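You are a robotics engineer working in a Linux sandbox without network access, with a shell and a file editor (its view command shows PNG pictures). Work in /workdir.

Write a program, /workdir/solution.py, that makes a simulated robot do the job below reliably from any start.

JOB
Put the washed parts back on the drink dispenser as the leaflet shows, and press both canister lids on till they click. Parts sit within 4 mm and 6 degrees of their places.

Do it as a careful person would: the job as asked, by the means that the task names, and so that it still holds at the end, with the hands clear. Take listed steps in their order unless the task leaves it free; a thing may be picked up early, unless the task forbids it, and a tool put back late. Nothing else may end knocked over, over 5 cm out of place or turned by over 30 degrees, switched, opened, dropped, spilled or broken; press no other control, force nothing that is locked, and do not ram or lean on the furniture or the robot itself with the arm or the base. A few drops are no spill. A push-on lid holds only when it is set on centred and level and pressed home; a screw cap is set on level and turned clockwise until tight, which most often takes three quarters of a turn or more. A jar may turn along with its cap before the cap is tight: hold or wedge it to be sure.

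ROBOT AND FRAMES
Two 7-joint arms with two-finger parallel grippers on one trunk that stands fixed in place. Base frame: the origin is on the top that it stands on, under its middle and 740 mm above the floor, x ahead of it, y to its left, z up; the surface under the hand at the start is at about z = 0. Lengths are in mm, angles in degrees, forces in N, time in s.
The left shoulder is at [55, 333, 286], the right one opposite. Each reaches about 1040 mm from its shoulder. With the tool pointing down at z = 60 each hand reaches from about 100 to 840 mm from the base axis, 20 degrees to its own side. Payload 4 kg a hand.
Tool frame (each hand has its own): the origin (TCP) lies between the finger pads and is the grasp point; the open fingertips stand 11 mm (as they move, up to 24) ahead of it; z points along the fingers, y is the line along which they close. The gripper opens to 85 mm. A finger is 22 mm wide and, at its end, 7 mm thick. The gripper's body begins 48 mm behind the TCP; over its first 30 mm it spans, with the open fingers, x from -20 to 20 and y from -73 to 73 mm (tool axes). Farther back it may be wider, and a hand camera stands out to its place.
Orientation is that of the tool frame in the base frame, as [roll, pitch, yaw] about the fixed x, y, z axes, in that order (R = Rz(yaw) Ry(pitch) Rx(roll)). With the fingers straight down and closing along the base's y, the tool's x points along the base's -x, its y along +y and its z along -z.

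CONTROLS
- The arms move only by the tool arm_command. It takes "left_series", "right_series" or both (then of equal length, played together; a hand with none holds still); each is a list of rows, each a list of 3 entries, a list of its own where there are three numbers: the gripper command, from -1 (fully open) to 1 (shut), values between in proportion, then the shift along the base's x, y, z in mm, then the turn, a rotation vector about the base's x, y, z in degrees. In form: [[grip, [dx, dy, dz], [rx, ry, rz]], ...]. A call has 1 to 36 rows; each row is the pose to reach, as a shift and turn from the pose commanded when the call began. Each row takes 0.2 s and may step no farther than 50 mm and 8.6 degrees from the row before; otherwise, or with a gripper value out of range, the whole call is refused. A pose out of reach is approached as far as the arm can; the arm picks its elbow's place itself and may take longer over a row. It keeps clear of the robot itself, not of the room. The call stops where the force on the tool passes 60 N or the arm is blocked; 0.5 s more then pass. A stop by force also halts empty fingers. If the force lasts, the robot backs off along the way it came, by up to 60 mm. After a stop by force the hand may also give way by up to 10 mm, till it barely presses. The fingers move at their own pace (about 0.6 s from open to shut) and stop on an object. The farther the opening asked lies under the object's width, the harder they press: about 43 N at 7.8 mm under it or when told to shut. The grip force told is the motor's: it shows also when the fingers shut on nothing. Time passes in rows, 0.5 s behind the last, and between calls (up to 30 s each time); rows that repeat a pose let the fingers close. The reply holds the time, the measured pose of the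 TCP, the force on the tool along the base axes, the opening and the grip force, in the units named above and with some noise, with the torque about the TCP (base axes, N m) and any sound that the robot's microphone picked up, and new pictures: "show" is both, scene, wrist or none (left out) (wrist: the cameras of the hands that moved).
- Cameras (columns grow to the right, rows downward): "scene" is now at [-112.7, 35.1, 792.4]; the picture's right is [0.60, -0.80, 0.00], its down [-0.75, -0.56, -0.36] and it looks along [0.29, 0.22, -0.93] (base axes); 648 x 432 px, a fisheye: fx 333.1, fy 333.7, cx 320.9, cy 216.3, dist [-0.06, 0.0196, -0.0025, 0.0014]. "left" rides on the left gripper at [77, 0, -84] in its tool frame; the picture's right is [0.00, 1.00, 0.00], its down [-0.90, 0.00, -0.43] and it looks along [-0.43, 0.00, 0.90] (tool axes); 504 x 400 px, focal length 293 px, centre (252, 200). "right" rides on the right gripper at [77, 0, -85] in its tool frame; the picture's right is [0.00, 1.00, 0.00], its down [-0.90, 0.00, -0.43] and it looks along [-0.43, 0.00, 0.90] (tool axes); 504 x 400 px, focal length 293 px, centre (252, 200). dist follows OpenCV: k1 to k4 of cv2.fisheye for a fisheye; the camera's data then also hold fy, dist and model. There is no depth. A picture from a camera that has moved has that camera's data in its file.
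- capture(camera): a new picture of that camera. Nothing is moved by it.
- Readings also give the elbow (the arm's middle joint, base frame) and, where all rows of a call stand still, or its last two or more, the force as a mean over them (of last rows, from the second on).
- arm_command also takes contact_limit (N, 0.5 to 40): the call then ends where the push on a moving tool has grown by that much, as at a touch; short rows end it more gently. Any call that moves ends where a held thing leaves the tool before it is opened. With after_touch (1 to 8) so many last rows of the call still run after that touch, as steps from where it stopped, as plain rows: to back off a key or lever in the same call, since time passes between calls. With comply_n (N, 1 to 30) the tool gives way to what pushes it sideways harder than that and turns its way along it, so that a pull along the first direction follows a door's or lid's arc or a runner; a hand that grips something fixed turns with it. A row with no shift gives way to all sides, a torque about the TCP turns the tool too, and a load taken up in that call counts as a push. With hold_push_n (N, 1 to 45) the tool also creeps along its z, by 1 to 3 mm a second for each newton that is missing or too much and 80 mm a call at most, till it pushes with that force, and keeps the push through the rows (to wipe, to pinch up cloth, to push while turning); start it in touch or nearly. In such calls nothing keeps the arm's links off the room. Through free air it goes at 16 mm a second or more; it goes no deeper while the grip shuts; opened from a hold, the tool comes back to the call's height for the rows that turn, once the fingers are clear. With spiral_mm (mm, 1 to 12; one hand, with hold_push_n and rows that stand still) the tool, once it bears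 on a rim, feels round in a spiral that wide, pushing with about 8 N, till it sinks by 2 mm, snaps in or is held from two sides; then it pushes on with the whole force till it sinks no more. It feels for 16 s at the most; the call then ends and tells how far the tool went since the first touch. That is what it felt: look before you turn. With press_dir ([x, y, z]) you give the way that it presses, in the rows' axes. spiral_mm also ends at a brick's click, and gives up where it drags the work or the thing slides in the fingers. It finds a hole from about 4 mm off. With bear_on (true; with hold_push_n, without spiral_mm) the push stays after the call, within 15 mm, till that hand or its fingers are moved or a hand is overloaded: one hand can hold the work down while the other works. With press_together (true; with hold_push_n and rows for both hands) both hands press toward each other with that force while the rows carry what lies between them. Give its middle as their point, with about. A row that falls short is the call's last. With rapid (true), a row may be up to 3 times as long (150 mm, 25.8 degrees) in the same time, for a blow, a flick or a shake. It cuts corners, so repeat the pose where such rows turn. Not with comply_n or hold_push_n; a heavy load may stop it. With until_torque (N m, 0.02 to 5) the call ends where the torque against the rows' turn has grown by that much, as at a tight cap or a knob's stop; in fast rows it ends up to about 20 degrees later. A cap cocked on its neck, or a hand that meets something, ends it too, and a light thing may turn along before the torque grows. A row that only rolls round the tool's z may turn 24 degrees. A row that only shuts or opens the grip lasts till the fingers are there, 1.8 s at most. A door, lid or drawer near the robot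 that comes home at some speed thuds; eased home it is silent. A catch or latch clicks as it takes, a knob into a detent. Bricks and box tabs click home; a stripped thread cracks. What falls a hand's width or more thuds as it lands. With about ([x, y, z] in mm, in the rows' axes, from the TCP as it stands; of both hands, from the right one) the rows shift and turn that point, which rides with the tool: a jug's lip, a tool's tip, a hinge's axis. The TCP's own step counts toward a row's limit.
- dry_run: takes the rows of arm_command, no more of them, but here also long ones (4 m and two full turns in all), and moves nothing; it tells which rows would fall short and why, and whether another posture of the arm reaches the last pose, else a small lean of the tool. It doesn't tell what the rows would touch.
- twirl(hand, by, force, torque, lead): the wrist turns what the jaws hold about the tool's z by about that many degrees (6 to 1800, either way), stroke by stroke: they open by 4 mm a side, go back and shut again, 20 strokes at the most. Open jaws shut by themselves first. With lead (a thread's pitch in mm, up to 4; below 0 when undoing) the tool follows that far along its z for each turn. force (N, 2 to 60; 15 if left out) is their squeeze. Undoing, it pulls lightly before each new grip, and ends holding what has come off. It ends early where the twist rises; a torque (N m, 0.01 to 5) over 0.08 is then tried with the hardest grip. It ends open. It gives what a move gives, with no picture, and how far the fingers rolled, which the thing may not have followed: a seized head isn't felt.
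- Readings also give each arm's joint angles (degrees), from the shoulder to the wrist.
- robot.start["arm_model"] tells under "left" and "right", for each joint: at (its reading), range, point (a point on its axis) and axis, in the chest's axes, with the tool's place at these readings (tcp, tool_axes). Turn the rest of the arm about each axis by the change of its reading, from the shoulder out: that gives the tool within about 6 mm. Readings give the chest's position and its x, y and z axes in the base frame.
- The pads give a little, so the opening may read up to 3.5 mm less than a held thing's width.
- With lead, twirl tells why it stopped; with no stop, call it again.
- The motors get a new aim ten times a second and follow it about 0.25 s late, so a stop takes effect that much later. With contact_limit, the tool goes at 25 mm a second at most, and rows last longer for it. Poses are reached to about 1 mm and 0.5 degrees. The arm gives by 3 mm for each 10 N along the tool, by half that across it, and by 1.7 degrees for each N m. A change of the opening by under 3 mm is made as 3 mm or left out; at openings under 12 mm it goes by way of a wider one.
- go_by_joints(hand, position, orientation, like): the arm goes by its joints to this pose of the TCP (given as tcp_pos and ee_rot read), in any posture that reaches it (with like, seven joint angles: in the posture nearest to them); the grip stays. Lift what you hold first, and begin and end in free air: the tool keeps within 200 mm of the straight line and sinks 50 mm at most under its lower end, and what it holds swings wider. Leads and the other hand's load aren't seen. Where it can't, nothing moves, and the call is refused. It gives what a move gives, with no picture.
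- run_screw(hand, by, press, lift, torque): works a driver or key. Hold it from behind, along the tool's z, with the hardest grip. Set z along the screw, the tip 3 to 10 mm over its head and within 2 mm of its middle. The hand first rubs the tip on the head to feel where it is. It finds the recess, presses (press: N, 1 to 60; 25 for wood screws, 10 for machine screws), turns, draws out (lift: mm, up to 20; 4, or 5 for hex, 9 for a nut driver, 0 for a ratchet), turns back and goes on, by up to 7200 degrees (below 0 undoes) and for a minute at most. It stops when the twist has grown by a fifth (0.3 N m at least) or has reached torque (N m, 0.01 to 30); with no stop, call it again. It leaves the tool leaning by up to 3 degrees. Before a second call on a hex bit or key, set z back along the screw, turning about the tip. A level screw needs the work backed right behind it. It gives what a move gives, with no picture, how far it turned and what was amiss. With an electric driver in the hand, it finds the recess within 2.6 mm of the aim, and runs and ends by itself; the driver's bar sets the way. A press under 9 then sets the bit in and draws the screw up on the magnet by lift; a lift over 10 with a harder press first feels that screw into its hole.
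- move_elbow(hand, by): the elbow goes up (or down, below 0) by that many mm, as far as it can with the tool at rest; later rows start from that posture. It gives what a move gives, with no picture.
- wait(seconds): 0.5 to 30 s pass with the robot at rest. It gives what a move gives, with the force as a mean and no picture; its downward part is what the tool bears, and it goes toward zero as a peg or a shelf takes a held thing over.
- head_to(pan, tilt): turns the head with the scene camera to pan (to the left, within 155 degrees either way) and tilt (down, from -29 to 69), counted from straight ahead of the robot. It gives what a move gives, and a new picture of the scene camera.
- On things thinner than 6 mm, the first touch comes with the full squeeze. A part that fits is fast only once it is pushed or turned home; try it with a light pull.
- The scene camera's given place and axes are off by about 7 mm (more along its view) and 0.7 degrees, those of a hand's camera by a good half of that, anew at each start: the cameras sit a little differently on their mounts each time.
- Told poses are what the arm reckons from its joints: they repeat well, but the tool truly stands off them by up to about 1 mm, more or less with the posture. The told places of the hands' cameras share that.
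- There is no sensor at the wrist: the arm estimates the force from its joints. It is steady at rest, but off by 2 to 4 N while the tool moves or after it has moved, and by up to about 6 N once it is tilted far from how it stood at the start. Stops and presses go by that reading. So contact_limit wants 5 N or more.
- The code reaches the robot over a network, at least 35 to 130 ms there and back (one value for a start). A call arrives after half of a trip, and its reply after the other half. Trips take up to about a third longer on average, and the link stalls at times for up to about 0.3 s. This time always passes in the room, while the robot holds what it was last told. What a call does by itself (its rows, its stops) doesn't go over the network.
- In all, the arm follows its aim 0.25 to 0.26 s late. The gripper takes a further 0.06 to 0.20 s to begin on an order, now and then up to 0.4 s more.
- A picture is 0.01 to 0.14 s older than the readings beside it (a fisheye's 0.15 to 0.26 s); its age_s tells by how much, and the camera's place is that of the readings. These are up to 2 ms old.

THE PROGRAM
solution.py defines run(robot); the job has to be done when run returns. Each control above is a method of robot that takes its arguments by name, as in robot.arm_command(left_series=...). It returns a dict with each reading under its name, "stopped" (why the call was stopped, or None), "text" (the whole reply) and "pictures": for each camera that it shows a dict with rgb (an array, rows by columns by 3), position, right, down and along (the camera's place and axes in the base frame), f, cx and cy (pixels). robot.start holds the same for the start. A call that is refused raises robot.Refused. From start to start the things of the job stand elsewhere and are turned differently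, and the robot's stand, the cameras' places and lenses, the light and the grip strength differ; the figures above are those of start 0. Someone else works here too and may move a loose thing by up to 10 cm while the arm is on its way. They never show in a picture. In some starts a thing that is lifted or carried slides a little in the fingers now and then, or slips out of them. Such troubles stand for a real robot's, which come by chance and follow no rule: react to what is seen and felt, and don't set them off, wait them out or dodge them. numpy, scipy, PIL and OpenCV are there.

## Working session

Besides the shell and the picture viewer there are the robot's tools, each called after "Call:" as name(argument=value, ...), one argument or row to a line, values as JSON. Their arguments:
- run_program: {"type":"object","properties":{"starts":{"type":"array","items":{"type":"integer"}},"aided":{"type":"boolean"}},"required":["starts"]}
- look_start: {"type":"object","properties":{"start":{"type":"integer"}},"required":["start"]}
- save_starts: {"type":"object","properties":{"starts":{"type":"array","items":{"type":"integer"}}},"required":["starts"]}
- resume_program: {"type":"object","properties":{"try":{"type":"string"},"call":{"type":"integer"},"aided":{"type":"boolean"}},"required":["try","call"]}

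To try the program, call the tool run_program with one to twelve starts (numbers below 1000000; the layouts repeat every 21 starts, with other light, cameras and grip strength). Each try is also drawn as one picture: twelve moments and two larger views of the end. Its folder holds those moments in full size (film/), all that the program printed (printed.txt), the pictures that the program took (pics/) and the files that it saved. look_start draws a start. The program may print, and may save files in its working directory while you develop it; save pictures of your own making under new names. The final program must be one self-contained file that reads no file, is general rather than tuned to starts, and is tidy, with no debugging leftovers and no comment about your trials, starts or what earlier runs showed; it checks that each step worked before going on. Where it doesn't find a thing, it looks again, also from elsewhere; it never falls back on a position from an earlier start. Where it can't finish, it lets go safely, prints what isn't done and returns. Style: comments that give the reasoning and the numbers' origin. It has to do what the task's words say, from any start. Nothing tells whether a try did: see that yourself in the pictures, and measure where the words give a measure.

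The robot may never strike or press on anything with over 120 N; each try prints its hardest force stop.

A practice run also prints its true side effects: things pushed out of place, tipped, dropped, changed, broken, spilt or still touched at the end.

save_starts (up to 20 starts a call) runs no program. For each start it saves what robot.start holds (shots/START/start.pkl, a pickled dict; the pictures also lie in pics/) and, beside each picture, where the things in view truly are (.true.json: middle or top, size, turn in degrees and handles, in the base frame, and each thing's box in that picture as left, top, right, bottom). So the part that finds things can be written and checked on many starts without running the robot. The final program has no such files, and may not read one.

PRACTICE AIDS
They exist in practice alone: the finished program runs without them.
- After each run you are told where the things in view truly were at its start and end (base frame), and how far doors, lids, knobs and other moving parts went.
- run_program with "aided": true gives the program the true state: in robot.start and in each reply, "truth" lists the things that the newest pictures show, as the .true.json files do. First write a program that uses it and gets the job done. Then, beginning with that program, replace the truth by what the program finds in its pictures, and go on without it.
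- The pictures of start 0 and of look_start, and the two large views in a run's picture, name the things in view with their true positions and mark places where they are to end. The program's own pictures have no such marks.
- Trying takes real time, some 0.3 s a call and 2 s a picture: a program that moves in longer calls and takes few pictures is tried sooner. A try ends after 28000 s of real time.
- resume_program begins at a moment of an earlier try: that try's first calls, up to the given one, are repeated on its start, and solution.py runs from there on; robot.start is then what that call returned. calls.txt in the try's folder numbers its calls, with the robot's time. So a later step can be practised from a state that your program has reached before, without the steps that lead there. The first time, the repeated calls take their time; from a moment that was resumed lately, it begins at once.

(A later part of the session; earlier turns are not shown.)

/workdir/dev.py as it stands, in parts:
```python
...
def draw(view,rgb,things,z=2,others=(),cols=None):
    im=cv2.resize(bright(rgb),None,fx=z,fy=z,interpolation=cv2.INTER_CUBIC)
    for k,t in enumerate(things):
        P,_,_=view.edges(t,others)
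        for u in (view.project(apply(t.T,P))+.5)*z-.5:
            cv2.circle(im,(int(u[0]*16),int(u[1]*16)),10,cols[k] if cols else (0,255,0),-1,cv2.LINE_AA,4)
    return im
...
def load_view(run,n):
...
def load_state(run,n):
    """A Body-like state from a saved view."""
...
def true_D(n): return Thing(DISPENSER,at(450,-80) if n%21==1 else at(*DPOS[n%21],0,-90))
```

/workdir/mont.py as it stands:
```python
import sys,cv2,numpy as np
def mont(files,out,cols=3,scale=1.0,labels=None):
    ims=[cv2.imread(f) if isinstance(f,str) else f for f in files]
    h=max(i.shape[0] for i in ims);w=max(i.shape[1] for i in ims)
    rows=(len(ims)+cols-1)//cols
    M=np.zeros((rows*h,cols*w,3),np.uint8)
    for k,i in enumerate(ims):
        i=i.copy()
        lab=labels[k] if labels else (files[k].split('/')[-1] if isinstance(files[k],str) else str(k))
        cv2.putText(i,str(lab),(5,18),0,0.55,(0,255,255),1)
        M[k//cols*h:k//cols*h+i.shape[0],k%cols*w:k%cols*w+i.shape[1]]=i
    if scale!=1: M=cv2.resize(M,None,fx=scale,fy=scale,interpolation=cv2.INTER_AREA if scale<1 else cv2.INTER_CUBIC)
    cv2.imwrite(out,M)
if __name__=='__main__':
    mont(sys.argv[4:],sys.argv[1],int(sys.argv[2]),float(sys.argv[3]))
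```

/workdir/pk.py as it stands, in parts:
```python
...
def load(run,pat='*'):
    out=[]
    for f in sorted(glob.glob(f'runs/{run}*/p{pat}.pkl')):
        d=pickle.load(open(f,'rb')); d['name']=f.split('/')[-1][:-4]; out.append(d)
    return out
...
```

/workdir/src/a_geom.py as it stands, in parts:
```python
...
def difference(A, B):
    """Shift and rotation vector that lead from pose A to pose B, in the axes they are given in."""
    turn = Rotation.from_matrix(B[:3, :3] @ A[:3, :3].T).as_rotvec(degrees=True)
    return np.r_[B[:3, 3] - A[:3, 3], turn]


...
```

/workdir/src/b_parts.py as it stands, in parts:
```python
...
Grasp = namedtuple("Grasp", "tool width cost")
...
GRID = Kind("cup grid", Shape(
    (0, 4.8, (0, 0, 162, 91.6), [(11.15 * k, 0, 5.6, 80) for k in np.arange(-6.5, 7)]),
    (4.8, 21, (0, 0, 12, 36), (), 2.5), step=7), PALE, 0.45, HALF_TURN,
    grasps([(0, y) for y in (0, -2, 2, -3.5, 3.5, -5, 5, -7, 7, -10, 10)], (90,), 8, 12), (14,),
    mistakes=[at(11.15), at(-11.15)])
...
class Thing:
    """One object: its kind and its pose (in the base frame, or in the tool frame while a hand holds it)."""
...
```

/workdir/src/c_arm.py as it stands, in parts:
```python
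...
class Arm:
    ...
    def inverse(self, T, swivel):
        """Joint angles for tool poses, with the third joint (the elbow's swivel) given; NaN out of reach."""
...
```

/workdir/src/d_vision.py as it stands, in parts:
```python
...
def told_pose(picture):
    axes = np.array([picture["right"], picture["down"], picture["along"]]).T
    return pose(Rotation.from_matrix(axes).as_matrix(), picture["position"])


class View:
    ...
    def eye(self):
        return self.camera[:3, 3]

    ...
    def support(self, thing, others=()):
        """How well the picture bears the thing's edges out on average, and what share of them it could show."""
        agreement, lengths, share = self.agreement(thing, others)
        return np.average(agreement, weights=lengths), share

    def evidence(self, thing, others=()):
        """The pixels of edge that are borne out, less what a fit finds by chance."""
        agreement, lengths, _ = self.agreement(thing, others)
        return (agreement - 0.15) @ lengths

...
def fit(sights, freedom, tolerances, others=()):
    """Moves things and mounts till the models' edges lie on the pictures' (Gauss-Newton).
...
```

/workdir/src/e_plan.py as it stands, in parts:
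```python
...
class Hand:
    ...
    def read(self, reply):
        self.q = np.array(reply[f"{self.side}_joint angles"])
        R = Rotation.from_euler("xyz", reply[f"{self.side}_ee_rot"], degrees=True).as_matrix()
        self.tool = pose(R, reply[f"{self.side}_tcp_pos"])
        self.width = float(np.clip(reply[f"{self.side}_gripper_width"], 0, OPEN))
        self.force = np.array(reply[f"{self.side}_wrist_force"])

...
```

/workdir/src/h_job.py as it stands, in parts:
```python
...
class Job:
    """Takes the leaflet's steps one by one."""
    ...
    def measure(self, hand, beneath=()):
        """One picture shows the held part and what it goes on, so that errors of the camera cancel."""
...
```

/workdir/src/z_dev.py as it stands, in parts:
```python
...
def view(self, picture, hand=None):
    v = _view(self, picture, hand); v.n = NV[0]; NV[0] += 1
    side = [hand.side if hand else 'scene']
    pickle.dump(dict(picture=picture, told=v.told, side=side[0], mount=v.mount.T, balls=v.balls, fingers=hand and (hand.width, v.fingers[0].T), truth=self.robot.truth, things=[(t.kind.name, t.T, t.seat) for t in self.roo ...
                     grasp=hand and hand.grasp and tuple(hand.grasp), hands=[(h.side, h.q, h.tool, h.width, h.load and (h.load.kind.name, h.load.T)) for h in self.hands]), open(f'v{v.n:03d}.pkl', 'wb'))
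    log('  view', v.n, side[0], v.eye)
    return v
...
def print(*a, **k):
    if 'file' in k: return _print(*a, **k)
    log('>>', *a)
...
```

Call:
run_program(
  starts=[117],
  aided=true,
)

```text
start 117: the program ran to its end; ended at 657 s after 360 calls; force stops 0; side effects: none; picture: runs/033_start117/film.png
truly, at the start (base frame, mm): drip pan middle [208.0, 137.0, 12.0], turned 60.0 degrees; cup grid middle [131.0, -70.0, 11.0], turned -77.0 degrees; bowl bridge middle [285.0, 296.0, 13.0], turned 2.0 degrees; mixing funnel middle [524.0, 783.0, 23.0], turned -24.0 degrees; steam hood middle [72.0, 661.0, 10.0], turned -80.0 degrees; cocoa canister middle [242.0, 665.0, 45.0], turned -92.0 degrees; powder rotor middle [318.0, 853.0, 37.0], turned -163.0 degrees; mixing funnel middle [491.0, 636.0, 23.0], turned -57.0 degrees; steam hood middle [277.0, 937.0, 10.0], turned 30.0 degrees; malt canister middle [236.0, 758.0, 45.0], turned -78.0 degrees; powder rotor middle [425.0, 746.0, 37.0], turned -88.0 degrees; canister lid middle [399.0, -10.0, 10.0], turned 26.0 degrees; canister lid middle [426.0, 146.0, 10.0], turned -105.0 degrees; leaflet middle [603.0, 149.0, 133.0], turned -92.0 degrees; drink dispenser middle [270.0, 500.0, 87.0], turned -90.0 degrees; tiffin lid middle [315.0, -148.0, 10.0], turned -90.0 degrees
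truly, at the end (base frame, mm): drip pan middle [220.0, 501.0, 24.0], turned -90.0 degrees; cup grid middle [221.0, 501.0, 38.0], turned 89.0 degrees; bowl bridge middle [238.0, 500.0, 138.0], turned -90.0 degrees; mixing funnel middle [238.0, 545.0, 136.0], turned 5.0 degrees; steam hood middle [238.0, 545.0, 161.0], turned -110.0 degrees; cocoa canister middle [300.0, 546.0, 210.0], turned -90.0 degrees; mixing funnel middle [238.0, 456.0, 136.0], turned -87.0 degrees; steam hood middle [238.0, 456.0, 161.0], turned 15.0 degrees; malt canister middle [298.0, 456.0, 210.0], turned -91.0 degrees; canister lid middle [325.0, 456.0, 258.0], turned 89.0 degrees; canister lid middle [327.0, 546.0, 258.0], turned 90.0 degrees; drink dispenser middle [270.0, 500.0, 87.0], turned -90.0 degrees; tiffin lid middle [315.0, -148.0, 10.0], turned -90.0 degrees; tiffin handle middle [308.0, -315.0, 21.0], turned -90.0 degrees; medium tiffin tin middle [213.0, -245.0, 24.0], turned -90.0 degrees; leaflet middle [603.0, 149.0, 133.0], turned -92.0 degrees
```

```bash
cd /workdir && cp keep/final_v1.py solution.py && grep -E "measure|preview|inspected|>>|PLAN" runs/033_start117/log.txt | head -24 | cut -c1-220; cat runs/032_start117/pics/079_left.json; echo; cat src/g_find.py | sed -n 1,300p
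```

```text
PLAN 0.8s ('left', 'drip pan', 44, [ -5.4, -49.7,  34.7], [0.41, 0.0, -0.91], [ 69.1,  38.1,   0. , 124.4,  31.3,  37.5,  22.7], [-70. ,  34.5,   0. , 130.3, -12.8,  38.7,  -8.2])
preview ('dispenser', [ 0.2,  0.1, -0. , -0.2])
measure 0.7s in hand [ -6.  -49.7  35.3] [  -0.    -0.  -155.7] err ([0.2, 0.4, 1.4, 0.1], 1)
measure 1.2s in hand [ -6.  -49.7  35.3] [  -0.    -0.  -155.6] err ([0.9, 0.4, 0.3, 0.4], 0)
measure 0.8s in hand [ -6.3 -49.7  35.2] [   0.    -0.  -155.6] err ([ 0.5, -0.2,  0.9, -0.2], 0)
measure 1.2s in hand [ -6.2 -49.6  34.8] [   0.    -0.  -155.6] err ([ 0.9,  0.2,  0.3, -0.2], 0)
inspected drip pan [-1.3  0.7  0.  -0.  -0.  -0.2]
PLAN 0.6s ('left', 'cup grid', 48, [ 0. , -3.5, 32.5], [0.0, 0.0, -1.0], [ 79.1,  37.6,   0. , 114.2,   0. ,  28.2, -91.8], [ -47.7,   22.2,    0. ,  144.5,   -0. ,   13.3, -132.1])
measure 1.2s in hand [-0.  -3.5 34.6] [-90.    0.  179.7] err ([ 0.2,  0.3,  1.5, -0.2], 1) ('dispenser', [ 0.3, -0.2, -0. , -0.2])
measure 1.1s in hand [-0.1 -3.4 34.7] [-90.    0.1 179.8] err ([ 1. ,  0.6,  1.6, -0.2], 1) ('dispenser', [ 0.3,  0.2, -0. , -0. ])
measure 1.4s in hand [ 0.  -3.5 34.7] [-90.    0.1 179.8] err ([0.6, 0.5, 0.3, 0.4], 0) ('dispenser', [ 0.5,  0. ,  0. , -0.1])
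inspected cup grid [-1.2  1.4  0.  -0.  -0.  -0.6]
PLAN 0.2s ('left', 'bowl bridge', 30, [ 0. ,  2.8, 37.3], [-0.0, -0.21, -0.98], [  24. ,   29.7,    0. ,  142.7,   40.2,   16.8, -155.6], [ -35. ,   11.9,    0. ,  125.8,    8.7,   52.5, -150.8])
>> the bowl bridge is not where it was
PLAN 0.2s ('left', 'bowl bridge', 31, [ 0. , -1.5, 37.9], [-0.0, -0.41, -0.91], [  34.3,   34.6,    0. ,  137.8,   42.2,   29.1, -167.4], [ -29.6,   19.5,    0. ,  119.4,   13.1,   62.8, -158.6])
preview ('dispenser', [ 0.4, -0. ,  0. , -0. ])
>> the bowl bridge is not where it was
PLAN 0.2s ('left', 'bowl bridge', 30, [ 0. , -7. , 35.5], [0.0, 0.0, -1.0], [ -0.1,  28.9,   0. , 141. ,  -0. ,  10.1,  89.9], [ -45.2,    4.5,    0. ,  134. ,    0. ,   41.5, -134.8])
preview ('dispenser', [ 0.2,  0.2,  0. , -0.1])
measure 1.3s in hand [-0.3 -7.  35.5] [-90.   -0.  179.9] err ([ 0.8, -0.3,  0.8, -0.2], 0) ('dispenser', [ 0.3,  0.2,  0. , -0.2])
measure 1.3s in hand [-0.2 -6.9 35.4] [-90.   -0.  179.9] err ([ 0.4,  0.3,  0.6, -0.2], 0) ('dispenser', [-0.2,  0.1,  0. , -0.1])
measure 1.1s in hand [-0.1 -6.8 35.3] [-90.   -0.  179.9] err ([ 1.2,  0.4,  0.6, -0.3], 0) ('dispenser', [ 0.5,  0.1,  0. , -0.2])
inspected bowl bridge [-0.6  0.6 -0.  -0.  -0.  -0.1]
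PLAN 1.3s ('left', 'mixing funnel', 27, [ 0. ,  0. , 56.4], [0.0, 0.0, -1.0], [ -44.3,   60. ,    0. ,   54.6,   -0. ,   65.5, -135.7], [ -50.6,    8. ,    0. ,  127.4,    0. ,   44.6, -159.2])
{"position": [133.2, 500.4, 156.4], "right": [0.0053, 1.0, 0.0052], "down": [0.8734, -0.0072, 0.4869], "along": [0.4869, 0.0019, -0.8735], "f": 293.3, "cx": 252.0, "cy": 200.0, "age_s": 0.031}
# ---------------------------------------------------------------------------------- finding things

ON_COUNTER = [4, 4, 0, 0, 0, 3]  # the freedom of a thing that stands on the counter

LEANS = nudge([(x, y, z, a, b, 0) for x in range(-6, 7, 3) for y in range(-6, 7, 3) for z in range(-12, 13, 4)
               for a in range(-20, 21, 5) for b in range(-20, 21, 5)])  # how a fallen part may lie off the level


class Scout:
    """Finds the dispenser, the leaflet and the parts, and learns how the cameras sit."""

    MOUNT_FREEDOM = [2, 2, 2, 0.4, 0.4, 0.4]

    def __init__(self, body):
        self.body, self.room = body, body.room
        pictures = body.robot.start["pictures"]
        self.views = [body.view(pictures[hand.side], hand) for hand in body.hands]
        self.scenes = [body.view(pictures["scene"])]
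        self.pad_sights = [self.sight_pads(hand, pictures[hand.side]) for hand in body.hands]

    def sight_pads(self, hand, picture):
        """The pads' place is known exactly, so their picture shows how the hand's camera is shifted."""
        thing, view = pads(hand.width, hand.tool), View(picture, told_pose(picture), hand.mount, np.zeros((0, 4)))
        points, tangents, _ = view.edges(thing)
        _, normals, scale = view.trace(thing.T, points, tangents)
        across, along = np.arange(-11.0, 12), np.arange(-27, 28, 1.5)  # it is least sure along its view
        shifts = np.array(list(itertools.product(across, across, along)))
        pixels = view.lens(apply(inv(view.told) @ thing.T, points) - shifts[:, None])
        scores = (sample(blur(view.lines, 1.5), pixels) * doubled(normals) * scale[:, None]).sum((1, 2))
        hand.mount.T = at(*shifts[scores.argmax()])
        fit([(thing, view)], {hand.mount: self.MOUNT_FREEDOM}, [3, 2, 2, 1.5, 1.5, 1])
        return thing, view

    def dispenser_guesses(self, view):
        """Likely poses of the dispenser round the largest red patch; its tower looks alike from both sides."""
        red, green, blue = np.moveaxis(view.colour, -1, 0)
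        reddish = (red - green > 0.3) & (np.abs(green - blue) < (red - green) / 2)
        ticks = np.arange(-1100.0, 1101, 20)
        grid = np.stack(np.meshgrid(ticks, ticks, [120], indexing="ij"), -1)[:, :, 0]
        patch = cv2.blur(sample(reddish.astype(np.float32), view.project(grid)) * view.shows(grid), (9, 9))
        if patch.max() < 0.2:
            return []
        centre = grid[np.unravel_index(patch.argmax(), patch.shape)][:2]
        return [T @ flip for _, T in candidates(view, DISPENSER.shape, np.eye(4), range(0, 360, 6), centre, 140, 5, 2)
                for flip in (np.eye(4), at(0, 110, 0, 180))]

    def dispenser_in(self, view, guess):
        """How much a picture speaks for the dispenser near a pose, and its best fit there."""
        if view.support(Thing(DISPENSER, guess))[1] < 0.1:
            return 0, guess
        yaws = yaw_of(guess) + np.arange(-4, 5, 2)
        thing = Thing(DISPENSER, candidates(view, DISPENSER.shape, np.eye(4), yaws, guess[:2, 3], 28, 4, 1)[0][1])
        fit([(thing, view)], {thing: [10, 10, 6, 1, 1, 4]}, [4, 3, 3, 2, 2, 1.5])
        amount = len(view.edges(thing)[0]) / len(DISPENSER.shape.points)
        return (view.support(thing)[0] - 0.25) * amount, at(*thing.T[:2, 3], 0, yaw_of(thing.T))  # 0.25 is chance

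    def turn_head(self, pan, tilt):
        reply = self.body.order("head_to", pan=float(np.clip(pan, -150, 150)), tilt=float(np.clip(tilt, 30, 68)))
        self.scenes.append(self.body.view(reply["pictures"]["scene"]))
        return self.scenes[-1]

    def swing_arms(self):
        """Turns each arm outward, high above the counter, as it may be hiding something."""
        for hand in self.body.hands:
            spots = self.body.parking(hand, max(hand.q[0] - 25, -130))
            self.body.park(hand, spots[hand.arm.forward(spots)[0][:, 2, 3] > 400])

    def find_dispenser(self):
        views = self.views + self.scenes
        for pan in (60, 0, -60, None):
            verdicts = [[self.dispenser_in(view, guess) for view in views]
                        for guess in itertools.chain(*map(self.dispenser_guesses, views))]
            best = max(verdicts, key=lambda verdict: sum(worth for worth, _ in verdict), default=[(0, None)])
            worth, T = max(best, key=lambda item: item[0])
            if worth > 0.08:
                self.room.dispenser = Thing(DISPENSER, T, np.eye(4))
                self.room.things = [self.room.dispenser]
                return
            if pan is not None:
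                self.swing_arms()
                views = [self.turn_head(pan, 55)] + [self.body.look(hand) for hand in self.body.hands]
        raise Trouble("the dispenser is not to be seen")

    def leaflet_in(self, view):
        """The best fit of a sheet that faces the front and is full of print, with its worth."""
        D, found = self.room.dispenser, [(0, None)]
        sheet = np.array(list(itertools.product(range(-190, 191, 10), range(-130, 131, 10), [0])))
        yaws = yaw_of(D.T) + np.arange(-30, 31, 3)
        for centre in apply(D.T, np.array([(x, 330, 0) for x in (-320, 0, 320)])):
            for _, T in candidates(view, LEAFLET.shape, EASEL, yaws, centre[:2], 170, 8, 3):
                thing = Thing(LEAFLET, T)
                fit([(thing, view)], {thing: [10, 6, 10, 1, 3, 3]}, [4, 3, 3, 2, 2, 1.5], [D])
                support, share = view.support(thing, [D])
                face = apply(thing.T, sheet)
                face = face[view.shows(face)]
                eye = apply(inv(thing.T), view.eye)[0]  # seen edge-on, any long line would pass for a sheet
                if share > 0.6 and len(face) and eye[2] > 0.2 * norm(eye) and not thing.overlaps(D):
                    found.append((support * norm(sample(view.lines, view.project(face)[None]), axis=2).mean(), thing))
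        return max(found, key=lambda item: item[0])

    def find_leaflet(self):
        """The leaflet's easel is only an obstacle; the head camera shows it whole unless an arm is in front."""
        x, y, _ = apply(self.room.dispenser.T, np.array([150, 250, 0]))[0] - HEAD_POST[-1, :3]
        for turn in range(5):
            view = self.turn_head(np.degrees(np.arctan2(y, x)), 50) if turn else self.scenes[0]
            if view.support(self.room.dispenser)[1] > 0.3:
                fit([(self.room.dispenser, view)], {view.mount: [5, 5, 8, 0.6, 0.6, 0.6]}, [4, 3, 3, 2, 2, 1.5])
            worth, thing = self.leaflet_in(view)
            if worth > 0.08:
                sights = [(thing, view) for view in [view] + self.views if view.support(thing)[1] > 0.2]
                fit(sights, {thing: [10, 6, 10, 1, 2, 2]}, [6, 4, 4, 3, 2, 2], self.room.things)
                self.room.things.append(thing)
                return
            if turn:
                self.swing_arms()

    def sightings(self, view, kinds, centres, reach, known):
        """Parts that the picture bears out on the counter round some centres, each with its worth."""
        found = []
        for kind, centre in itertools.product(kinds, centres):
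            for score, T in candidates(view, kind.shape, np.eye(4), kind.yaws, centre[:2], reach, 3, 3):
                thing = Thing(kind, T)
                if score > 0.12 and view.support(thing, known)[1] > 0.55 and view.has_colour(thing, known):
                    fit([(thing, view)], {thing: ON_COUNTER}, [3, 2, 1.5, 1], known)
                    settle(thing, [view], known)
                    support, share = view.support(thing, known)
                    if support > kind.least and not any(map(thing.overlaps, known)):
                        found.append(((support - kind.least) * share ** 2 * len(kind.shape.points) ** 0.5, thing))
        return found

    def missing(self, things):
        """The kinds of which `things` has too few, once for each missing part."""
        kinds = [kind for kind, _ in STEPS]
        for thing in things:
            if thing.kind in kinds:
                kinds.remove(thing.kind)
        return kinds

    def outlooks(self, spots):
        """Postures to look down from, each with its hand and the spots that it should show."""
        found = []
        for hand, view in zip(self.body.hands, self.views):
            q = self.room.waypoints(hand, (315, 390), (-144, -72, 0, 72, 144))
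            q = q[(self.room.gaps(hand, q, [OPEN]) >= GATE).all(1)]
            for posture, camera in zip(q, hand.arm.forward(q)[0] @ hand.sight):
                local = apply(inv(camera), spots)  # the fingers fill the picture's lower corners
                shown = (np.abs(view.lens(local) - view.centre + [0, 30]) < view.centre - [35, 65]).all(1)
                found.append((hand, posture, shown & self.plain_from(camera[:3, 3], spots)))
        return found

    def plain_from(self, eye, spots):
        """Which spots are near enough to an eye for small parts to show, and not behind the dispenser."""
        into = inv(self.room.dispenser.T)
        behind = DISPENSER.shape.hides(apply(into, spots), apply(into, eye)[0], 15)
        return (norm(spots - eye, axis=1) < 600) & ~behind

    def tour(self, views, centre=None):
        """Yields pictures of the counter, each with the spots it shows: of all of it, or from a centre outward."""
        D = self.room.dispenser
        spots = np.array(list(itertools.product(range(-580, 661, 40), range(-300, 341, 40), [10])), float)
        spots = spots[DISPENSER.shape.distance(spots) > 30]
        if centre is not None:  # what fell may also lie in the dispenser, or on it
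            spots = np.r_[spots, [(x, y, 40 if y < 0 else 200) for x in range(-60, 61, 40) for y in range(-70, 91, 40)]]
        spots = apply(D.T, spots)
        feet = np.array([(0, 0, 0)] + [hand.arm.shoulder for hand in self.body.hands])
        spots = spots[norm((spots[:, None] - feet)[..., :2], axis=2).min(1) > 90]
        want = np.ones(len(spots)) if centre is None else 0.001 + np.exp(-norm(spots[:, :2] - centre[:2], axis=1) / 60)
        outlooks, views = self.outlooks(spots), list(views)
        for _ in range(24):
            if not views:
                worth = [want[shown].sum() / (5000 + np.abs(q - hand.q) @ LEVERS) for hand, q, shown in outlooks]
                hand, q, shown = outlooks.pop(int(np.argmax(worth)))
                want[shown] *= 0.5
                try:
                    self.body.travel(hand, q)
                except Trouble:
                    continue
                self.body.grip(hand, OPEN)
                views.append(self.body.look(hand))
            view = views.pop(0)
            shown = view.shows(spots, 20) & self.plain_from(view.eye, spots)
            want[shown] *= 0.2
            yield view, spots[shown]

    def survey(self, views=()):
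        """Looks over the counter till no part is missing; faint sightings count only after many pictures."""
        D, known, sightings, seen, surest = self.room.dispenser, list(self.room.things), [], [], 0
        tiles = apply(D.T, np.array(list(itertools.product(range(-500, 601, 180), range(-250, 301, 180), [10]))))
        wanted = self.missing(known)
        for view, spots in self.tour(views):
            seen.append(view)
            worth, T = self.dispenser_in(view, D.T) if len(known) == 1 else (0, None)
            if worth > max(surest, 0.06):  # a hand's camera places the dispenser better than the head's
                surest, D.T = worth, T
            centres = [tile for tile in tiles if (norm(spots - tile, axis=1) < 150).any()]
            sightings += self.sightings(view, dict.fromkeys(wanted), centres, 96, known)
            things, sure = list(known), list(known)
            for worth, thing in sorted(sightings, key=lambda item: -item[0]):
                if thing.kind in self.missing(things) and not any(map(thing.overlaps, things)):
                    things.append(thing)
                    sure += [thing] * int(worth > 3 - 0.2 * len(seen))
            self.room.things, wanted = things, self.missing(sure)
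            if not wanted:
                break
        return seen

    def borne_out(self, thing, views, freedom):
        """Fits a part to the pictures that show it. Gives its spare support, or -1 where it can't be."""
        things, kind = self.room.things, thing.kind
        views = [view for view in views if view.support(thing, things)[1] > 0.4]
        fit([(thing, view) for view in views], {thing: freedom}, [6, 4, 3, 2, 1.5, 1.5], things)
        settle(thing, views, things)
        supports = np.array([view.support(thing, things) for view in views])
        twins = [other for other in things if other.kind is kind and norm((other.T - thing.T)[:3, 3]) < 20]
        if len(views) < 2 or twins or supports[:, 1].min() < 0.3 or apply(thing.T, kind.shape.hull)[:, 2].min() < -4:
            return -1
        coloured = any(view.has_colour(thing, things) for view in views)
        return np.average(supports[:, 0], weights=supports[:, 1]) - kind.least if coloured else -1

    def fallen_in(self, views, lost, seat):
        """The best fit, to two or more pictures, of a part that fell: it may lean on something or lie on its side."""
        kind, things, found = lost.kind, self.room.things, [(0, None)]
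        levels = {0, 28}  # the counter and the low parts; the dispenser's foot, bridge and tower, and the part's seat
        if DISPENSER.shape.distance(apply(inv(self.room.dispenser.T), lost.T[:3, 3] * [1, 1, 0]))[0] < 40:
            levels |= {12, 133, 165, round(seat[2, 3])}
        for view, level, rest in itertools.product(views[-2:], levels, kind.rests):
            yaws = kind.yaws if rest is kind.rests[0] else range(0, 360, 8)
            for score, T in candidates(view, kind.shape, at(z=level) @ rest, yaws, lost.T[:2, 3], 150, 3, 3):
                flat, free = Thing(kind, T), Thing(kind, T)
                if score > 0.08 and view.support(flat, things)[1] > 0.4:
                    locate(view, free, things, [3] * 6, [(T @ LEANS, [3] * 6, 0)])
                    worth = self.borne_out(free, views, [6] * 6)
                    if free.T[2, 2] > 0.9 and not any(free.overlaps(other, 8) for other in things):
                        free.T = at(*free.T[:2, 3], 0, yaw_of(free.T))  # there is nothing for it to lean on
                        worth = self.borne_out(free, views, ON_COUNTER)
                    found.append((worth, free))
                    if flat.loose:  # a free fit always gains a little, so it has to be clearly better
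                        found.append((self.borne_out(flat, views, ON_COUNTER) + 0.05, flat))
        return max(found, key=lambda item: item[0])

    def recover(self, lost, seat):
        """Looks for a part that fell or was moved, from where it last was outward; gives it if it is near there."""
        hand = min(self.body.hands, key=lambda hand: norm((hand.tool - lost.T)[:3, 3]))
        views, found = [], [(0, None)]
        for view, _ in self.tour([self.body.look(hand)], lost.T[:3, 3]):
            views.append(view)
            self.refresh(view)
            if len(views) > 1:
                found.append(self.fallen_in(views, lost, seat))
            worth, thing = max(found, key=lambda item: item[0])
            if worth > 0.16 - 0.025 * len(views) and thing:
                self.room.things.append(thing)
                return thing
            if len(views) == 6:
                break
        self.survey()
        return None

    def calibrate(self):
        """Fits the hand cameras' mounts and all things together, to every picture taken so far."""
        things = self.room.things
        sights = [(thing, view) for thing in things for view in self.views
                  if np.prod(view.support(thing, things)) > 0.4 * thing.kind.least]
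        freedom = {thing: ON_COUNTER for thing in things}
        freedom.update({hand.mount: self.MOUNT_FREEDOM for hand in self.body.hands})
        fit(sights + self.pad_sights, freedom, [4, 3, 3, 2, 2, 1.5, 1.5, 1, 1], things)
        for thing in things:
            settle(thing, [view for seen, view in sights if seen is thing], things)

    def find_all(self):
        self.find_dispenser()
        self.views = self.survey(self.views)
        self.calibrate()
        self.find_leaflet()
        self.room.floor = 0

    def refresh(self, view, wanted=None):
        """Measures the loose parts in a close picture anew, and tells whether the wanted one is in sight."""
        things, seen = self.room.things, False
        for thing in things:
            if thing.kind.takes and thing.loose and (thing is wanted or view.support(thing, things)[1] > 0.7):
                others = [other for other in things if other is not thing]
                trial = Thing(thing.kind, thing.T)
                fit([(trial, view)], {trial: ON_COUNTER}, [6, 4, 3, 2, 1.5, 1.5], others)
                least = thing.kind.least * (0.7 if thing is wanted else 1)  # it may show only in part
                found = [trial] if view.support(trial, others)[0] > least else []
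                if not found or thing is wanted:  # it may have been moved by a hand's width
                    found += [new for _, new in self.sightings(view, [thing.kind], [thing.T[:, 3]], 110, others)]
                if found:
                    thing.T = max(found, key=lambda new: view.evidence(new, others)).T
                    seen |= thing is wanted
        return seen
```

```bash
cd /workdir && grep -n -E "view |measure" runs/033_start117/log.txt | sed -n 1,40p | cut -c1-100 | grep -B1 measure | head -24
cat > /tmp/t60.py <<'E'
import os; os.chdir('/workdir')
exec(open('dev.py').read())
from PIL import Image
def pic(n):
    d=json.load(open(f'runs/032_start117/pics/{n}_left.json')); d['rgb']=np.array(Image.open(f'runs/032_start117/pics/{n}_left.png').convert('RGB')); return d
N=int(sys.argv[1])
b=load_state('033_start117',N); ref=load_view('033_start117',N)
h=b.hands[0]; h.mount.T=ref.mount.T
print('sight', difference(np.eye(4), inv(h.sight)@inv(ref.tool)@told_pose(pickle.load(open(f'runs/033_start117/v{N:03d}.pkl','rb'))['picture'])))
job=Job.__new__(Job); job.body=b; job.room=b.room
D=b.room.dispenser; T0=true_D(117).T
ims=[]
for n in ['072','075','077','079','081','086']:
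    p=pic(n); h.tool=told_pose(p)@inv(h.sight); h.q=h.arm.inverse(h.tool,0)
    v=b.view(p,h); b.look=lambda hand: v
    job.measure(h,[D])
    part=Thing(GRID,h.tool@h.load.T); things=b.room.things+[part]
    print(n,'tool',h.tool[:3,3],'in hand',inv(h.load.T)[:3,3],'grid',part.T[:3,3],'D',difference(T0,D.T),'ev',round(v.evidence(D,things)),np.round(v.support(D,things),2).tolist(), np.round(v.support(part,things),2).tolist())
    ims.append(draw(v,p['rgb'],[D,part],2,things,[(0,255,0),(0,0,255)]))
mont([ims[i] for i in (1,3,4,5)],'v/t60.png',2,0.9)
E
```

```text
77:  view 13 left [173.1 604.5 272.5]
78:measure 0.7s in hand [ -6.  -49.7  35.3] [  -0.    -0.  -155.7] err ([0.2, 0.4, 1.4, 0.1], 1)
81:  view 14 left [173.2 605.8 211.9]
82:measure 1.2s in hand [ -6.  -49.7  35.3] [  -0.    -0.  -155.6] err ([0.9, 0.4, 0.3, 0.4], 0)
85:  view 15 left [173.3 606.3 103.4]
86:measure 0.8s in hand [ -6.3 -49.7  35.2] [   0.    -0.  -155.6] err ([ 0.5, -0.2,  0.9, -0.2], 0)
89:  view 16 left [173.6 607.2  91.7]
90:measure 1.2s in hand [ -6.2 -49.6  34.8] [   0.    -0.  -155.6] err ([ 0.9,  0.2,  0.3, -0.2], 0)
--
120:  view 21 left [135.4 502.7 299.2]
121:measure 1.2s in hand [-0.  -3.5 34.6] [-90.    0.  179.7] err ([ 0.2,  0.3,  1.5, -0.2], 1) ('di
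124:  view 22 left [145.2 503.8 158.3]
125:measure 1.1s in hand [-0.1 -3.4 34.7] [-90.    0.1 179.8] err ([ 1. ,  0.6,  1.6, -0.2], 1) ('di
128:  view 23 left [144.9 505.1 143.5]
129:measure 1.4s in hand [ 0.  -3.5 34.7] [-90.    0.1 179.8] err ([0.6, 0.5, 0.3, 0.4], 0) ('dispen
```

```bash
cd /workdir && python3 /tmp/t60.py 21
```

```text
sight [ 0.2  0.2  0.4  0.1 -0.   0. ]Traceback (most recent call last):
  File "/tmp/t60.py", line 16, in <module>
    job.measure(h,[D])
    ~~~~~~~~~~~^^^^^^^
  File "<string>", line 1512, in measure
  File "<string>", line 1512, in <genexpr>
AttributeError: 'NoneType' object has no attribute 'tool'
```

View /workdir/v/t60.png

```text
The path /workdir/v/t60.png does not exist. Please provide a valid path.
```

```bash
cd /workdir && python3 - <<'E'
s=open('/tmp/t60.py').read()
s=s.replace("job=Job.__new__","""h.grasp=Grasp(*pickle.load(open(f'runs/033_start117/v{N:03d}.pkl','rb'))['grasp'])
p=pic('075'); h.tool=told_pose(p)@inv(h.sight); h.q=h.arm.inverse(h.tool,0); v=b.view(p,h)
best=[]
for g in GRID.takes:
    if g.tool[2,2]<-0.95:
        t=Thing(GRID,h.tool@inv(g.tool)); fit([(t,v)],{t:[1,1,1,.1,.1,.1]},[3,2,1.5]); best.append((v.support(t)[0],g))
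sc,g=max(best,key=lambda a:a[0]); print(sc,g.tool[:3,3],g.tool[:3,2]); h.grasp=g; h.load.T=inv(g.tool)
job=Job.__new__""")
open('/tmp/t60.py','w').write(s)
E
python3 /tmp/t60.py 21
```

```text
sight [ 0.2  0.2  0.4  0.1 -0.   0. ]
0.4235904219642642 [ 0.  -7.  32.5] [ 0.  0. -1.]
072 tool [204.  500.  216.8] in hand [-0.2 -8.5 35.4] grid [210.3 499.8 181. ] D [ 0.5  0.2 -0.   0.  -0.  -0.3] ev 462 [0.47, 0.33] [0.66, 0.65]
075 tool [213.3 500.1  76.6] in hand [-0.1 -8.4 35.4] grid [221.5 499.9  41.2] D [ 1.1  0.3  0.   0.  -0.  -0.2] ev 562 [0.42, 0.39] [0.65, 0.65]
077 tool [214.2 501.2  76.8] in hand [-0.1 -8.4 35.4] grid [222.4 501.   41.3] D [ 1.   0.3  0.   0.  -0.  -0.2] ev 579 [0.43, 0.39] [0.65, 0.65]
079 tool [214.2 500.4  76.9] in hand [-0.1 -8.4 35.4] grid [222.6 500.4  41.5] D [ 1.2  0.2  0.   0.  -0.  -0.2] ev 559 [0.42, 0.39] [0.65, 0.65]
081 tool [215.6 501.1  71.3] in hand [ 0.1 -8.4 35.3] grid [224.2 501.1  36. ] D [ 1.1  0.2  0.   0.  -0.  -0.1] ev 569 [0.42, 0.39] [0.62, 0.66]
086 tool [215.8 504.4  68.8] in hand [-0.2 -9.4 39.2] grid [224.8 503.9  29.6] D [ 1.2  0.1  0.   0.  -0.  -0.2] ev 608 [0.43, 0.39] [0.36, 0.65]
```

View /workdir/v/t60.png

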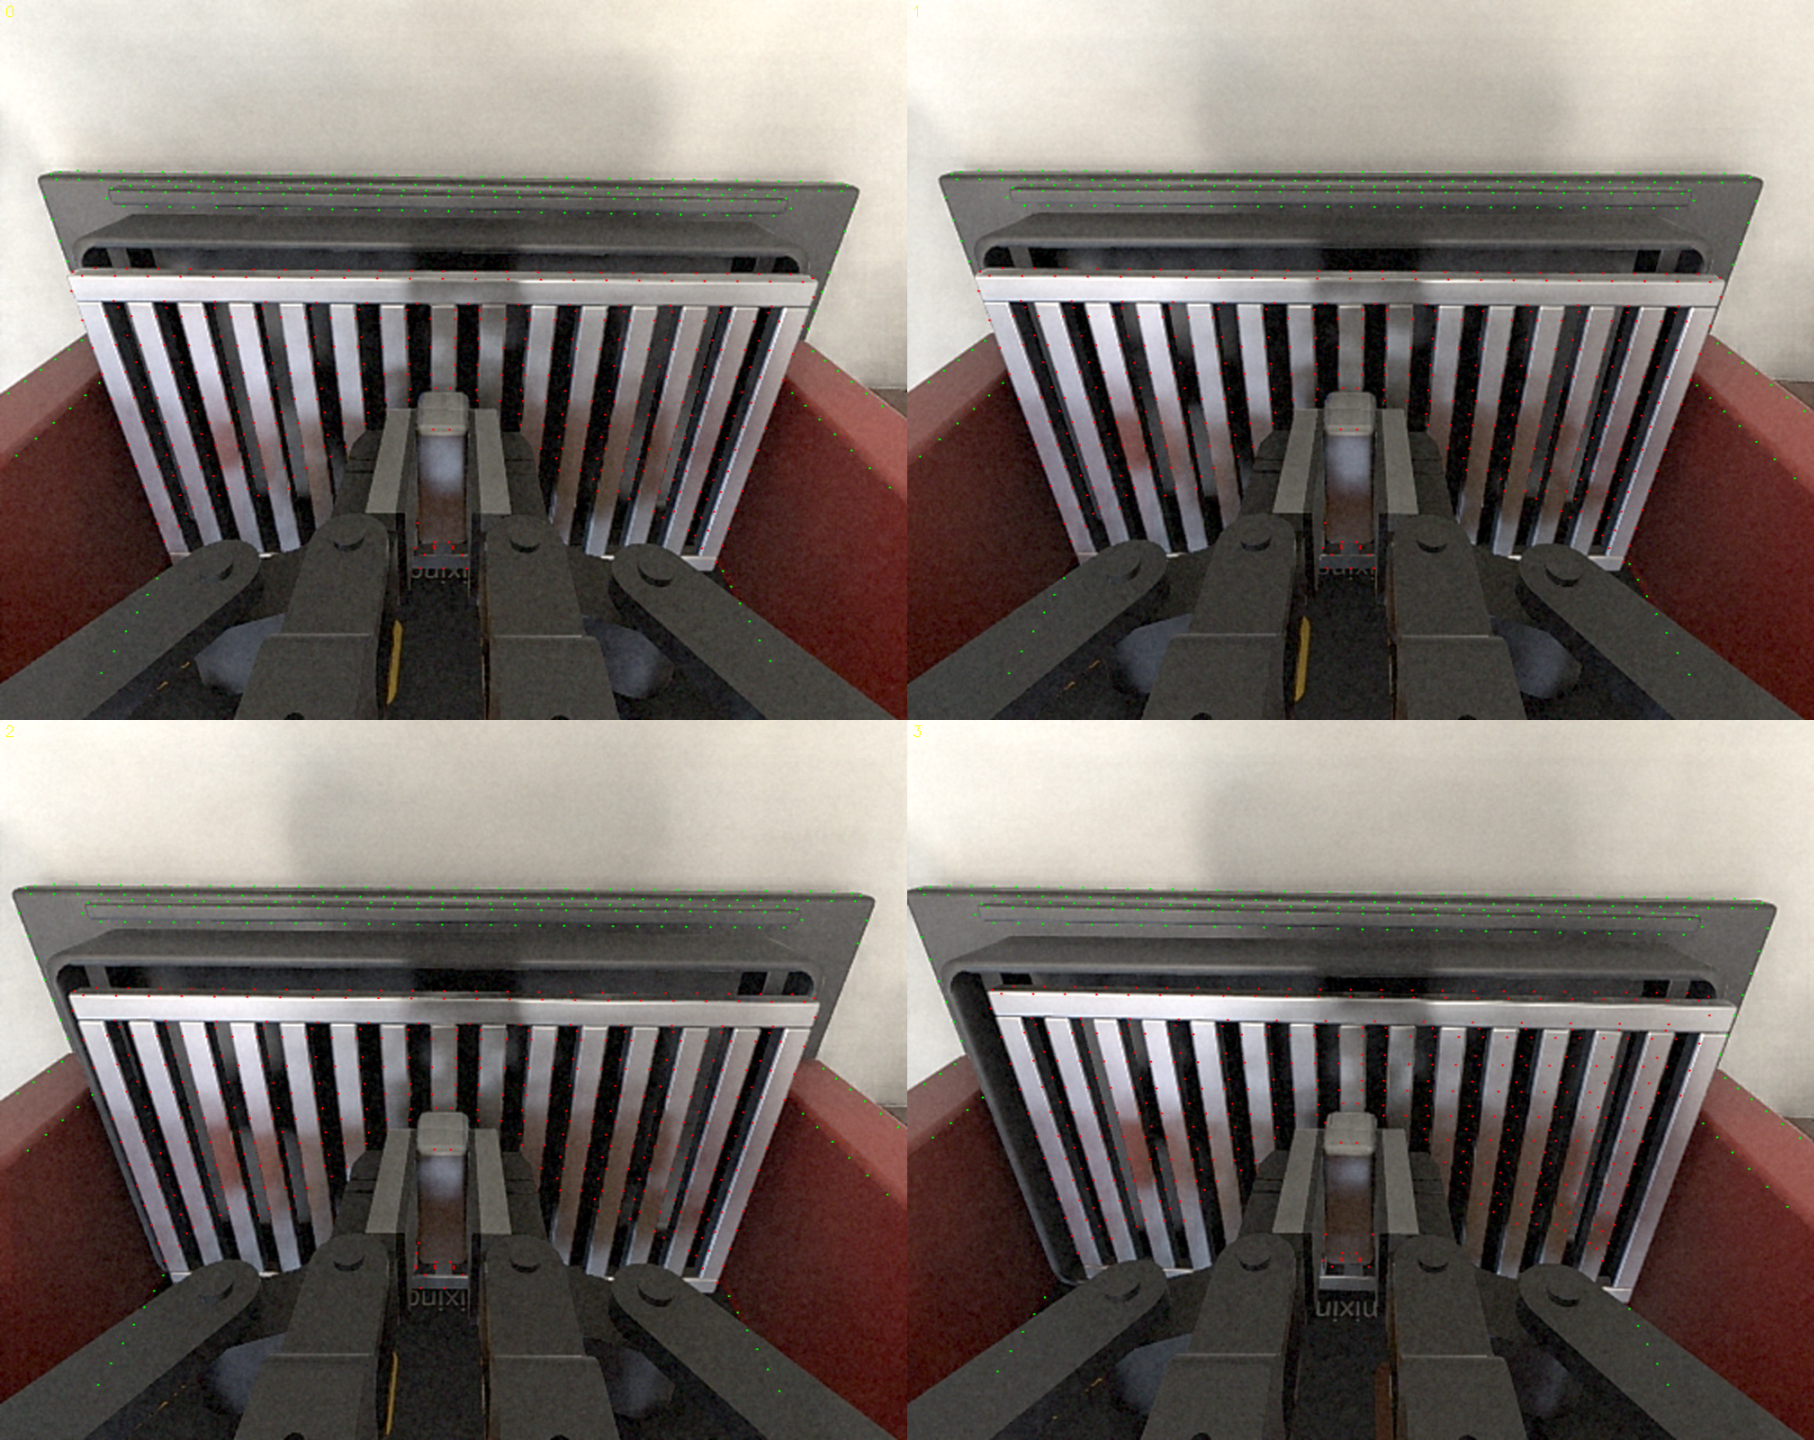

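```bash
cd /workdir && cat > solution.py <<'E'
def run(robot):
    print(robot.start["text"])
    print(robot.start["stopped"])
    print(robot.start["arm_model"]["left"]["range"] if "arm_model" in robot.start else "")
    r = robot.dry_run(left_series=[[1, [0, 0, -k], [0, 0, 0]] for k in (2, 4, 6, 8, 10, 12, 14)])
    print(r["text"])
E
```

```text
(no output)
```

Call:
resume_program(
  try="032_start117",
  call=63,
)

```text
start 117: the program ran to its end; ended at 145 s after 1 calls; force stops 0; side effects: cup grid is still touched; picture: runs/034_start117/film.png
truly, at the start (base frame, mm): drip pan middle [208.0, 137.0, 12.0], turned 60.0 degrees; cup grid middle [131.0, -70.0, 11.0], turned -77.0 degrees; bowl bridge middle [285.0, 296.0, 13.0], turned 2.0 degrees; mixing funnel middle [524.0, 783.0, 23.0], turned -24.0 degrees; steam hood middle [72.0, 661.0, 10.0], turned -80.0 degrees; cocoa canister middle [242.0, 665.0, 45.0], turned -92.0 degrees; powder rotor middle [318.0, 853.0, 37.0], turned -163.0 degrees; mixing funnel middle [491.0, 636.0, 23.0], turned -57.0 degrees; steam hood middle [277.0, 937.0, 10.0], turned 30.0 degrees; malt canister middle [236.0, 758.0, 45.0], turned -78.0 degrees; powder rotor middle [425.0, 746.0, 37.0], turned -88.0 degrees; canister lid middle [399.0, -10.0, 10.0], turned 26.0 degrees; canister lid middle [426.0, 146.0, 10.0], turned -105.0 degrees; leaflet middle [603.0, 149.0, 133.0], turned -92.0 degrees; drink dispenser middle [270.0, 500.0, 87.0], turned -90.0 degrees; tiffin lid middle [315.0, -148.0, 10.0], turned -90.0 degrees
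truly, at the end (base frame, mm): drip pan middle [221.0, 499.0, 24.0], turned -90.0 degrees; cup grid middle [224.0, 501.0, 46.0], turned 90.0 degrees; bowl bridge middle [285.0, 296.0, 13.0], turned 2.0 degrees; mixing funnel middle [524.0, 783.0, 23.0], turned -24.0 degrees; steam hood middle [72.0, 661.0, 10.0], turned -80.0 degrees; cocoa canister middle [242.0, 665.0, 45.0], turned -92.0 degrees; powder rotor middle [318.0, 853.0, 37.0], turned -163.0 degrees; mixing funnel middle [491.0, 636.0, 23.0], turned -57.0 degrees; steam hood middle [277.0, 937.0, 10.0], turned 30.0 degrees; malt canister middle [236.0, 758.0, 45.0], turned -78.0 degrees; powder rotor middle [425.0, 746.0, 37.0], turned -88.0 degrees; canister lid middle [399.0, -10.0, 10.0], turned 26.0 degrees; canister lid middle [426.0, 146.0, 10.0], turned -105.0 degrees; drink dispenser middle [270.0, 500.0, 87.0], turned -90.0 degrees; leaflet middle [603.0, 149.0, 133.0], turned -92.0 degrees; tiffin lid middle [315.0, -148.0, 10.0], turned -90.0 degrees
time: 144.9
left_tcp_pos: [215.7, 500.9, 71.5]
left_ee_rot: [-180.0, 4.1, -180.0]
left_wrist_force: [-0.9, -0.4, 6.0]
left_torque: [-0.03, -0.12, 0.07]
left_gripper_width: 12.0
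left_grasp_force: 29.0
left_joint angles: [-82.4, 24.1, -38.4, 145.2, 43.4, 17.2, -174.9]
left_elbow: [76.0, 498.0, 672.0]
left hand out of reach, approached as far as the arm can: row 4 (row 4: joint 4, 7 at its end (1 is at the shoulder); short by 4.0 mm and 0.0 degrees)
right_tcp_pos: [519.3, -85.5, 340.1]
right_ee_rot: [-179.9, -0.1, 98.9]
right_wrist_force: [-0.7, 0.8, 2.4]
right_torque: [-0.18, 0.15, -0.1]
right_gripper_width: 85.3
right_grasp_force: 0.0
right_joint angles: [27.2, 29.4, -1.2, 61.1, 0.5, 89.5, 70.7]
right_elbow: [246.1, -240.0, 652.0]
left joints allow a turn about the tool's z of: [360.0, -40.0]
chest position: [-0.1, -0.1, 285.9]
chest axes: [[1.0, 0.0, 0.0], [0.0, 1.0, 0.0001], [0.0, -0.0001, 1.0]]
head pan, tilt: [36.3, 63.0]
stopped in row 5 (left hand): the force on the tool changed by as much as was asked; the commanded pose now lies on the row's line, as far along as the tool got
stopped in row 5 (left hand): the force on the tool changed by as much as was asked; the commanded pose now lies on the row's line, as far along as the tool got
[[-175.0, 175.0], [-126.0, 126.0], [-175.0, 175.0], [2.0, 145.0], [-175.0, 175.0], [-117.0, 117.0], [-175.0, 175.0]]
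left hand would fall short: row 7 (row 7: joint 4, 7 at its end (1 is at the shoulder); short by 4.0 mm and 0.0 degrees; another posture of the arm reaches the last pose)
```

Call:
resume_program(
  try="032_start117",
  call=66,
)

```text
start 117: the program ran to its end; ended at 148 s after 1 calls; force stops 0; side effects: cup grid is still touched; picture: runs/035_start117/film.png
truly, at the start (base frame, mm): drip pan middle [208.0, 137.0, 12.0], turned 60.0 degrees; cup grid middle [131.0, -70.0, 11.0], turned -77.0 degrees; bowl bridge middle [285.0, 296.0, 13.0], turned 2.0 degrees; mixing funnel middle [524.0, 783.0, 23.0], turned -24.0 degrees; steam hood middle [72.0, 661.0, 10.0], turned -80.0 degrees; cocoa canister middle [242.0, 665.0, 45.0], turned -92.0 degrees; powder rotor middle [318.0, 853.0, 37.0], turned -163.0 degrees; mixing funnel middle [491.0, 636.0, 23.0], turned -57.0 degrees; steam hood middle [277.0, 937.0, 10.0], turned 30.0 degrees; malt canister middle [236.0, 758.0, 45.0], turned -78.0 degrees; powder rotor middle [425.0, 746.0, 37.0], turned -88.0 degrees; canister lid middle [399.0, -10.0, 10.0], turned 26.0 degrees; canister lid middle [426.0, 146.0, 10.0], turned -105.0 degrees; leaflet middle [603.0, 149.0, 133.0], turned -92.0 degrees; drink dispenser middle [270.0, 500.0, 87.0], turned -90.0 degrees; tiffin lid middle [315.0, -148.0, 10.0], turned -90.0 degrees
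truly, at the end (base frame, mm): drip pan middle [221.0, 500.0, 24.0], turned -90.0 degrees; cup grid middle [223.0, 503.0, 40.0], turned 91.0 degrees; bowl bridge middle [285.0, 296.0, 13.0], turned 2.0 degrees; mixing funnel middle [524.0, 783.0, 23.0], turned -24.0 degrees; steam hood middle [72.0, 661.0, 10.0], turned -80.0 degrees; cocoa canister middle [242.0, 665.0, 45.0], turned -92.0 degrees; mixing funnel middle [491.0, 636.0, 23.0], turned -57.0 degrees; canister lid middle [399.0, -10.0, 10.0], turned 26.0 degrees; canister lid middle [426.0, 146.0, 10.0], turned -105.0 degrees; drink dispenser middle [270.0, 500.0, 87.0], turned -90.0 degrees; leaflet middle [603.0, 149.0, 133.0], turned -92.0 degrees; tiffin lid middle [315.0, -148.0, 10.0], turned -90.0 degrees
time: 148.2
left_tcp_pos: [215.0, 502.4, 65.2]
left_ee_rot: [179.8, 3.4, -179.7]
left_wrist_force: [0.6, -0.5, 3.1]
left_torque: [0.17, -0.05, 0.0]
left_gripper_width: 12.4
left_grasp_force: 29.0
left_joint angles: [-77.8, 24.6, -33.3, 145.4, 44.5, 15.5, -176.3]
left_elbow: [90.0, 499.0, 670.0]
left hand out of reach, approached as far as the arm can: row 5 (row 5: joint 4, 7 at its end (1 is at the shoulder); short by 4.0 mm and 0.0 degrees)
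right_tcp_pos: [519.3, -85.5, 340.1]
right_ee_rot: [-179.9, -0.1, 98.9]
right_wrist_force: [-0.6, 0.8, 2.4]
right_torque: [-0.18, 0.16, -0.1]
right_gripper_width: 85.3
right_grasp_force: 0.0
right_joint angles: [27.2, 29.4, -1.2, 61.1, 0.5, 89.5, 70.7]
right_elbow: [246.1, -240.0, 652.0]
left joints allow a turn about the tool's z of: [360.0, -30.0]
chest position: [-0.1, -0.1, 285.9]
chest axes: [[1.0, 0.0, 0.0], [0.0, 1.0, 0.0001], [0.0, -0.0001, 1.0]]
head pan, tilt: [36.3, 63.0]
None
[[-175.0, 175.0], [-126.0, 126.0], [-175.0, 175.0], [2.0, 145.0], [-175.0, 175.0], [-117.0, 117.0], [-175.0, 175.0]]
left hand would fall short: row 7 (row 7: joint 4, 7 at its end (1 is at the shoulder); short by 4.0 mm and 0.0 degrees; another posture of the arm reaches the last pose)
```

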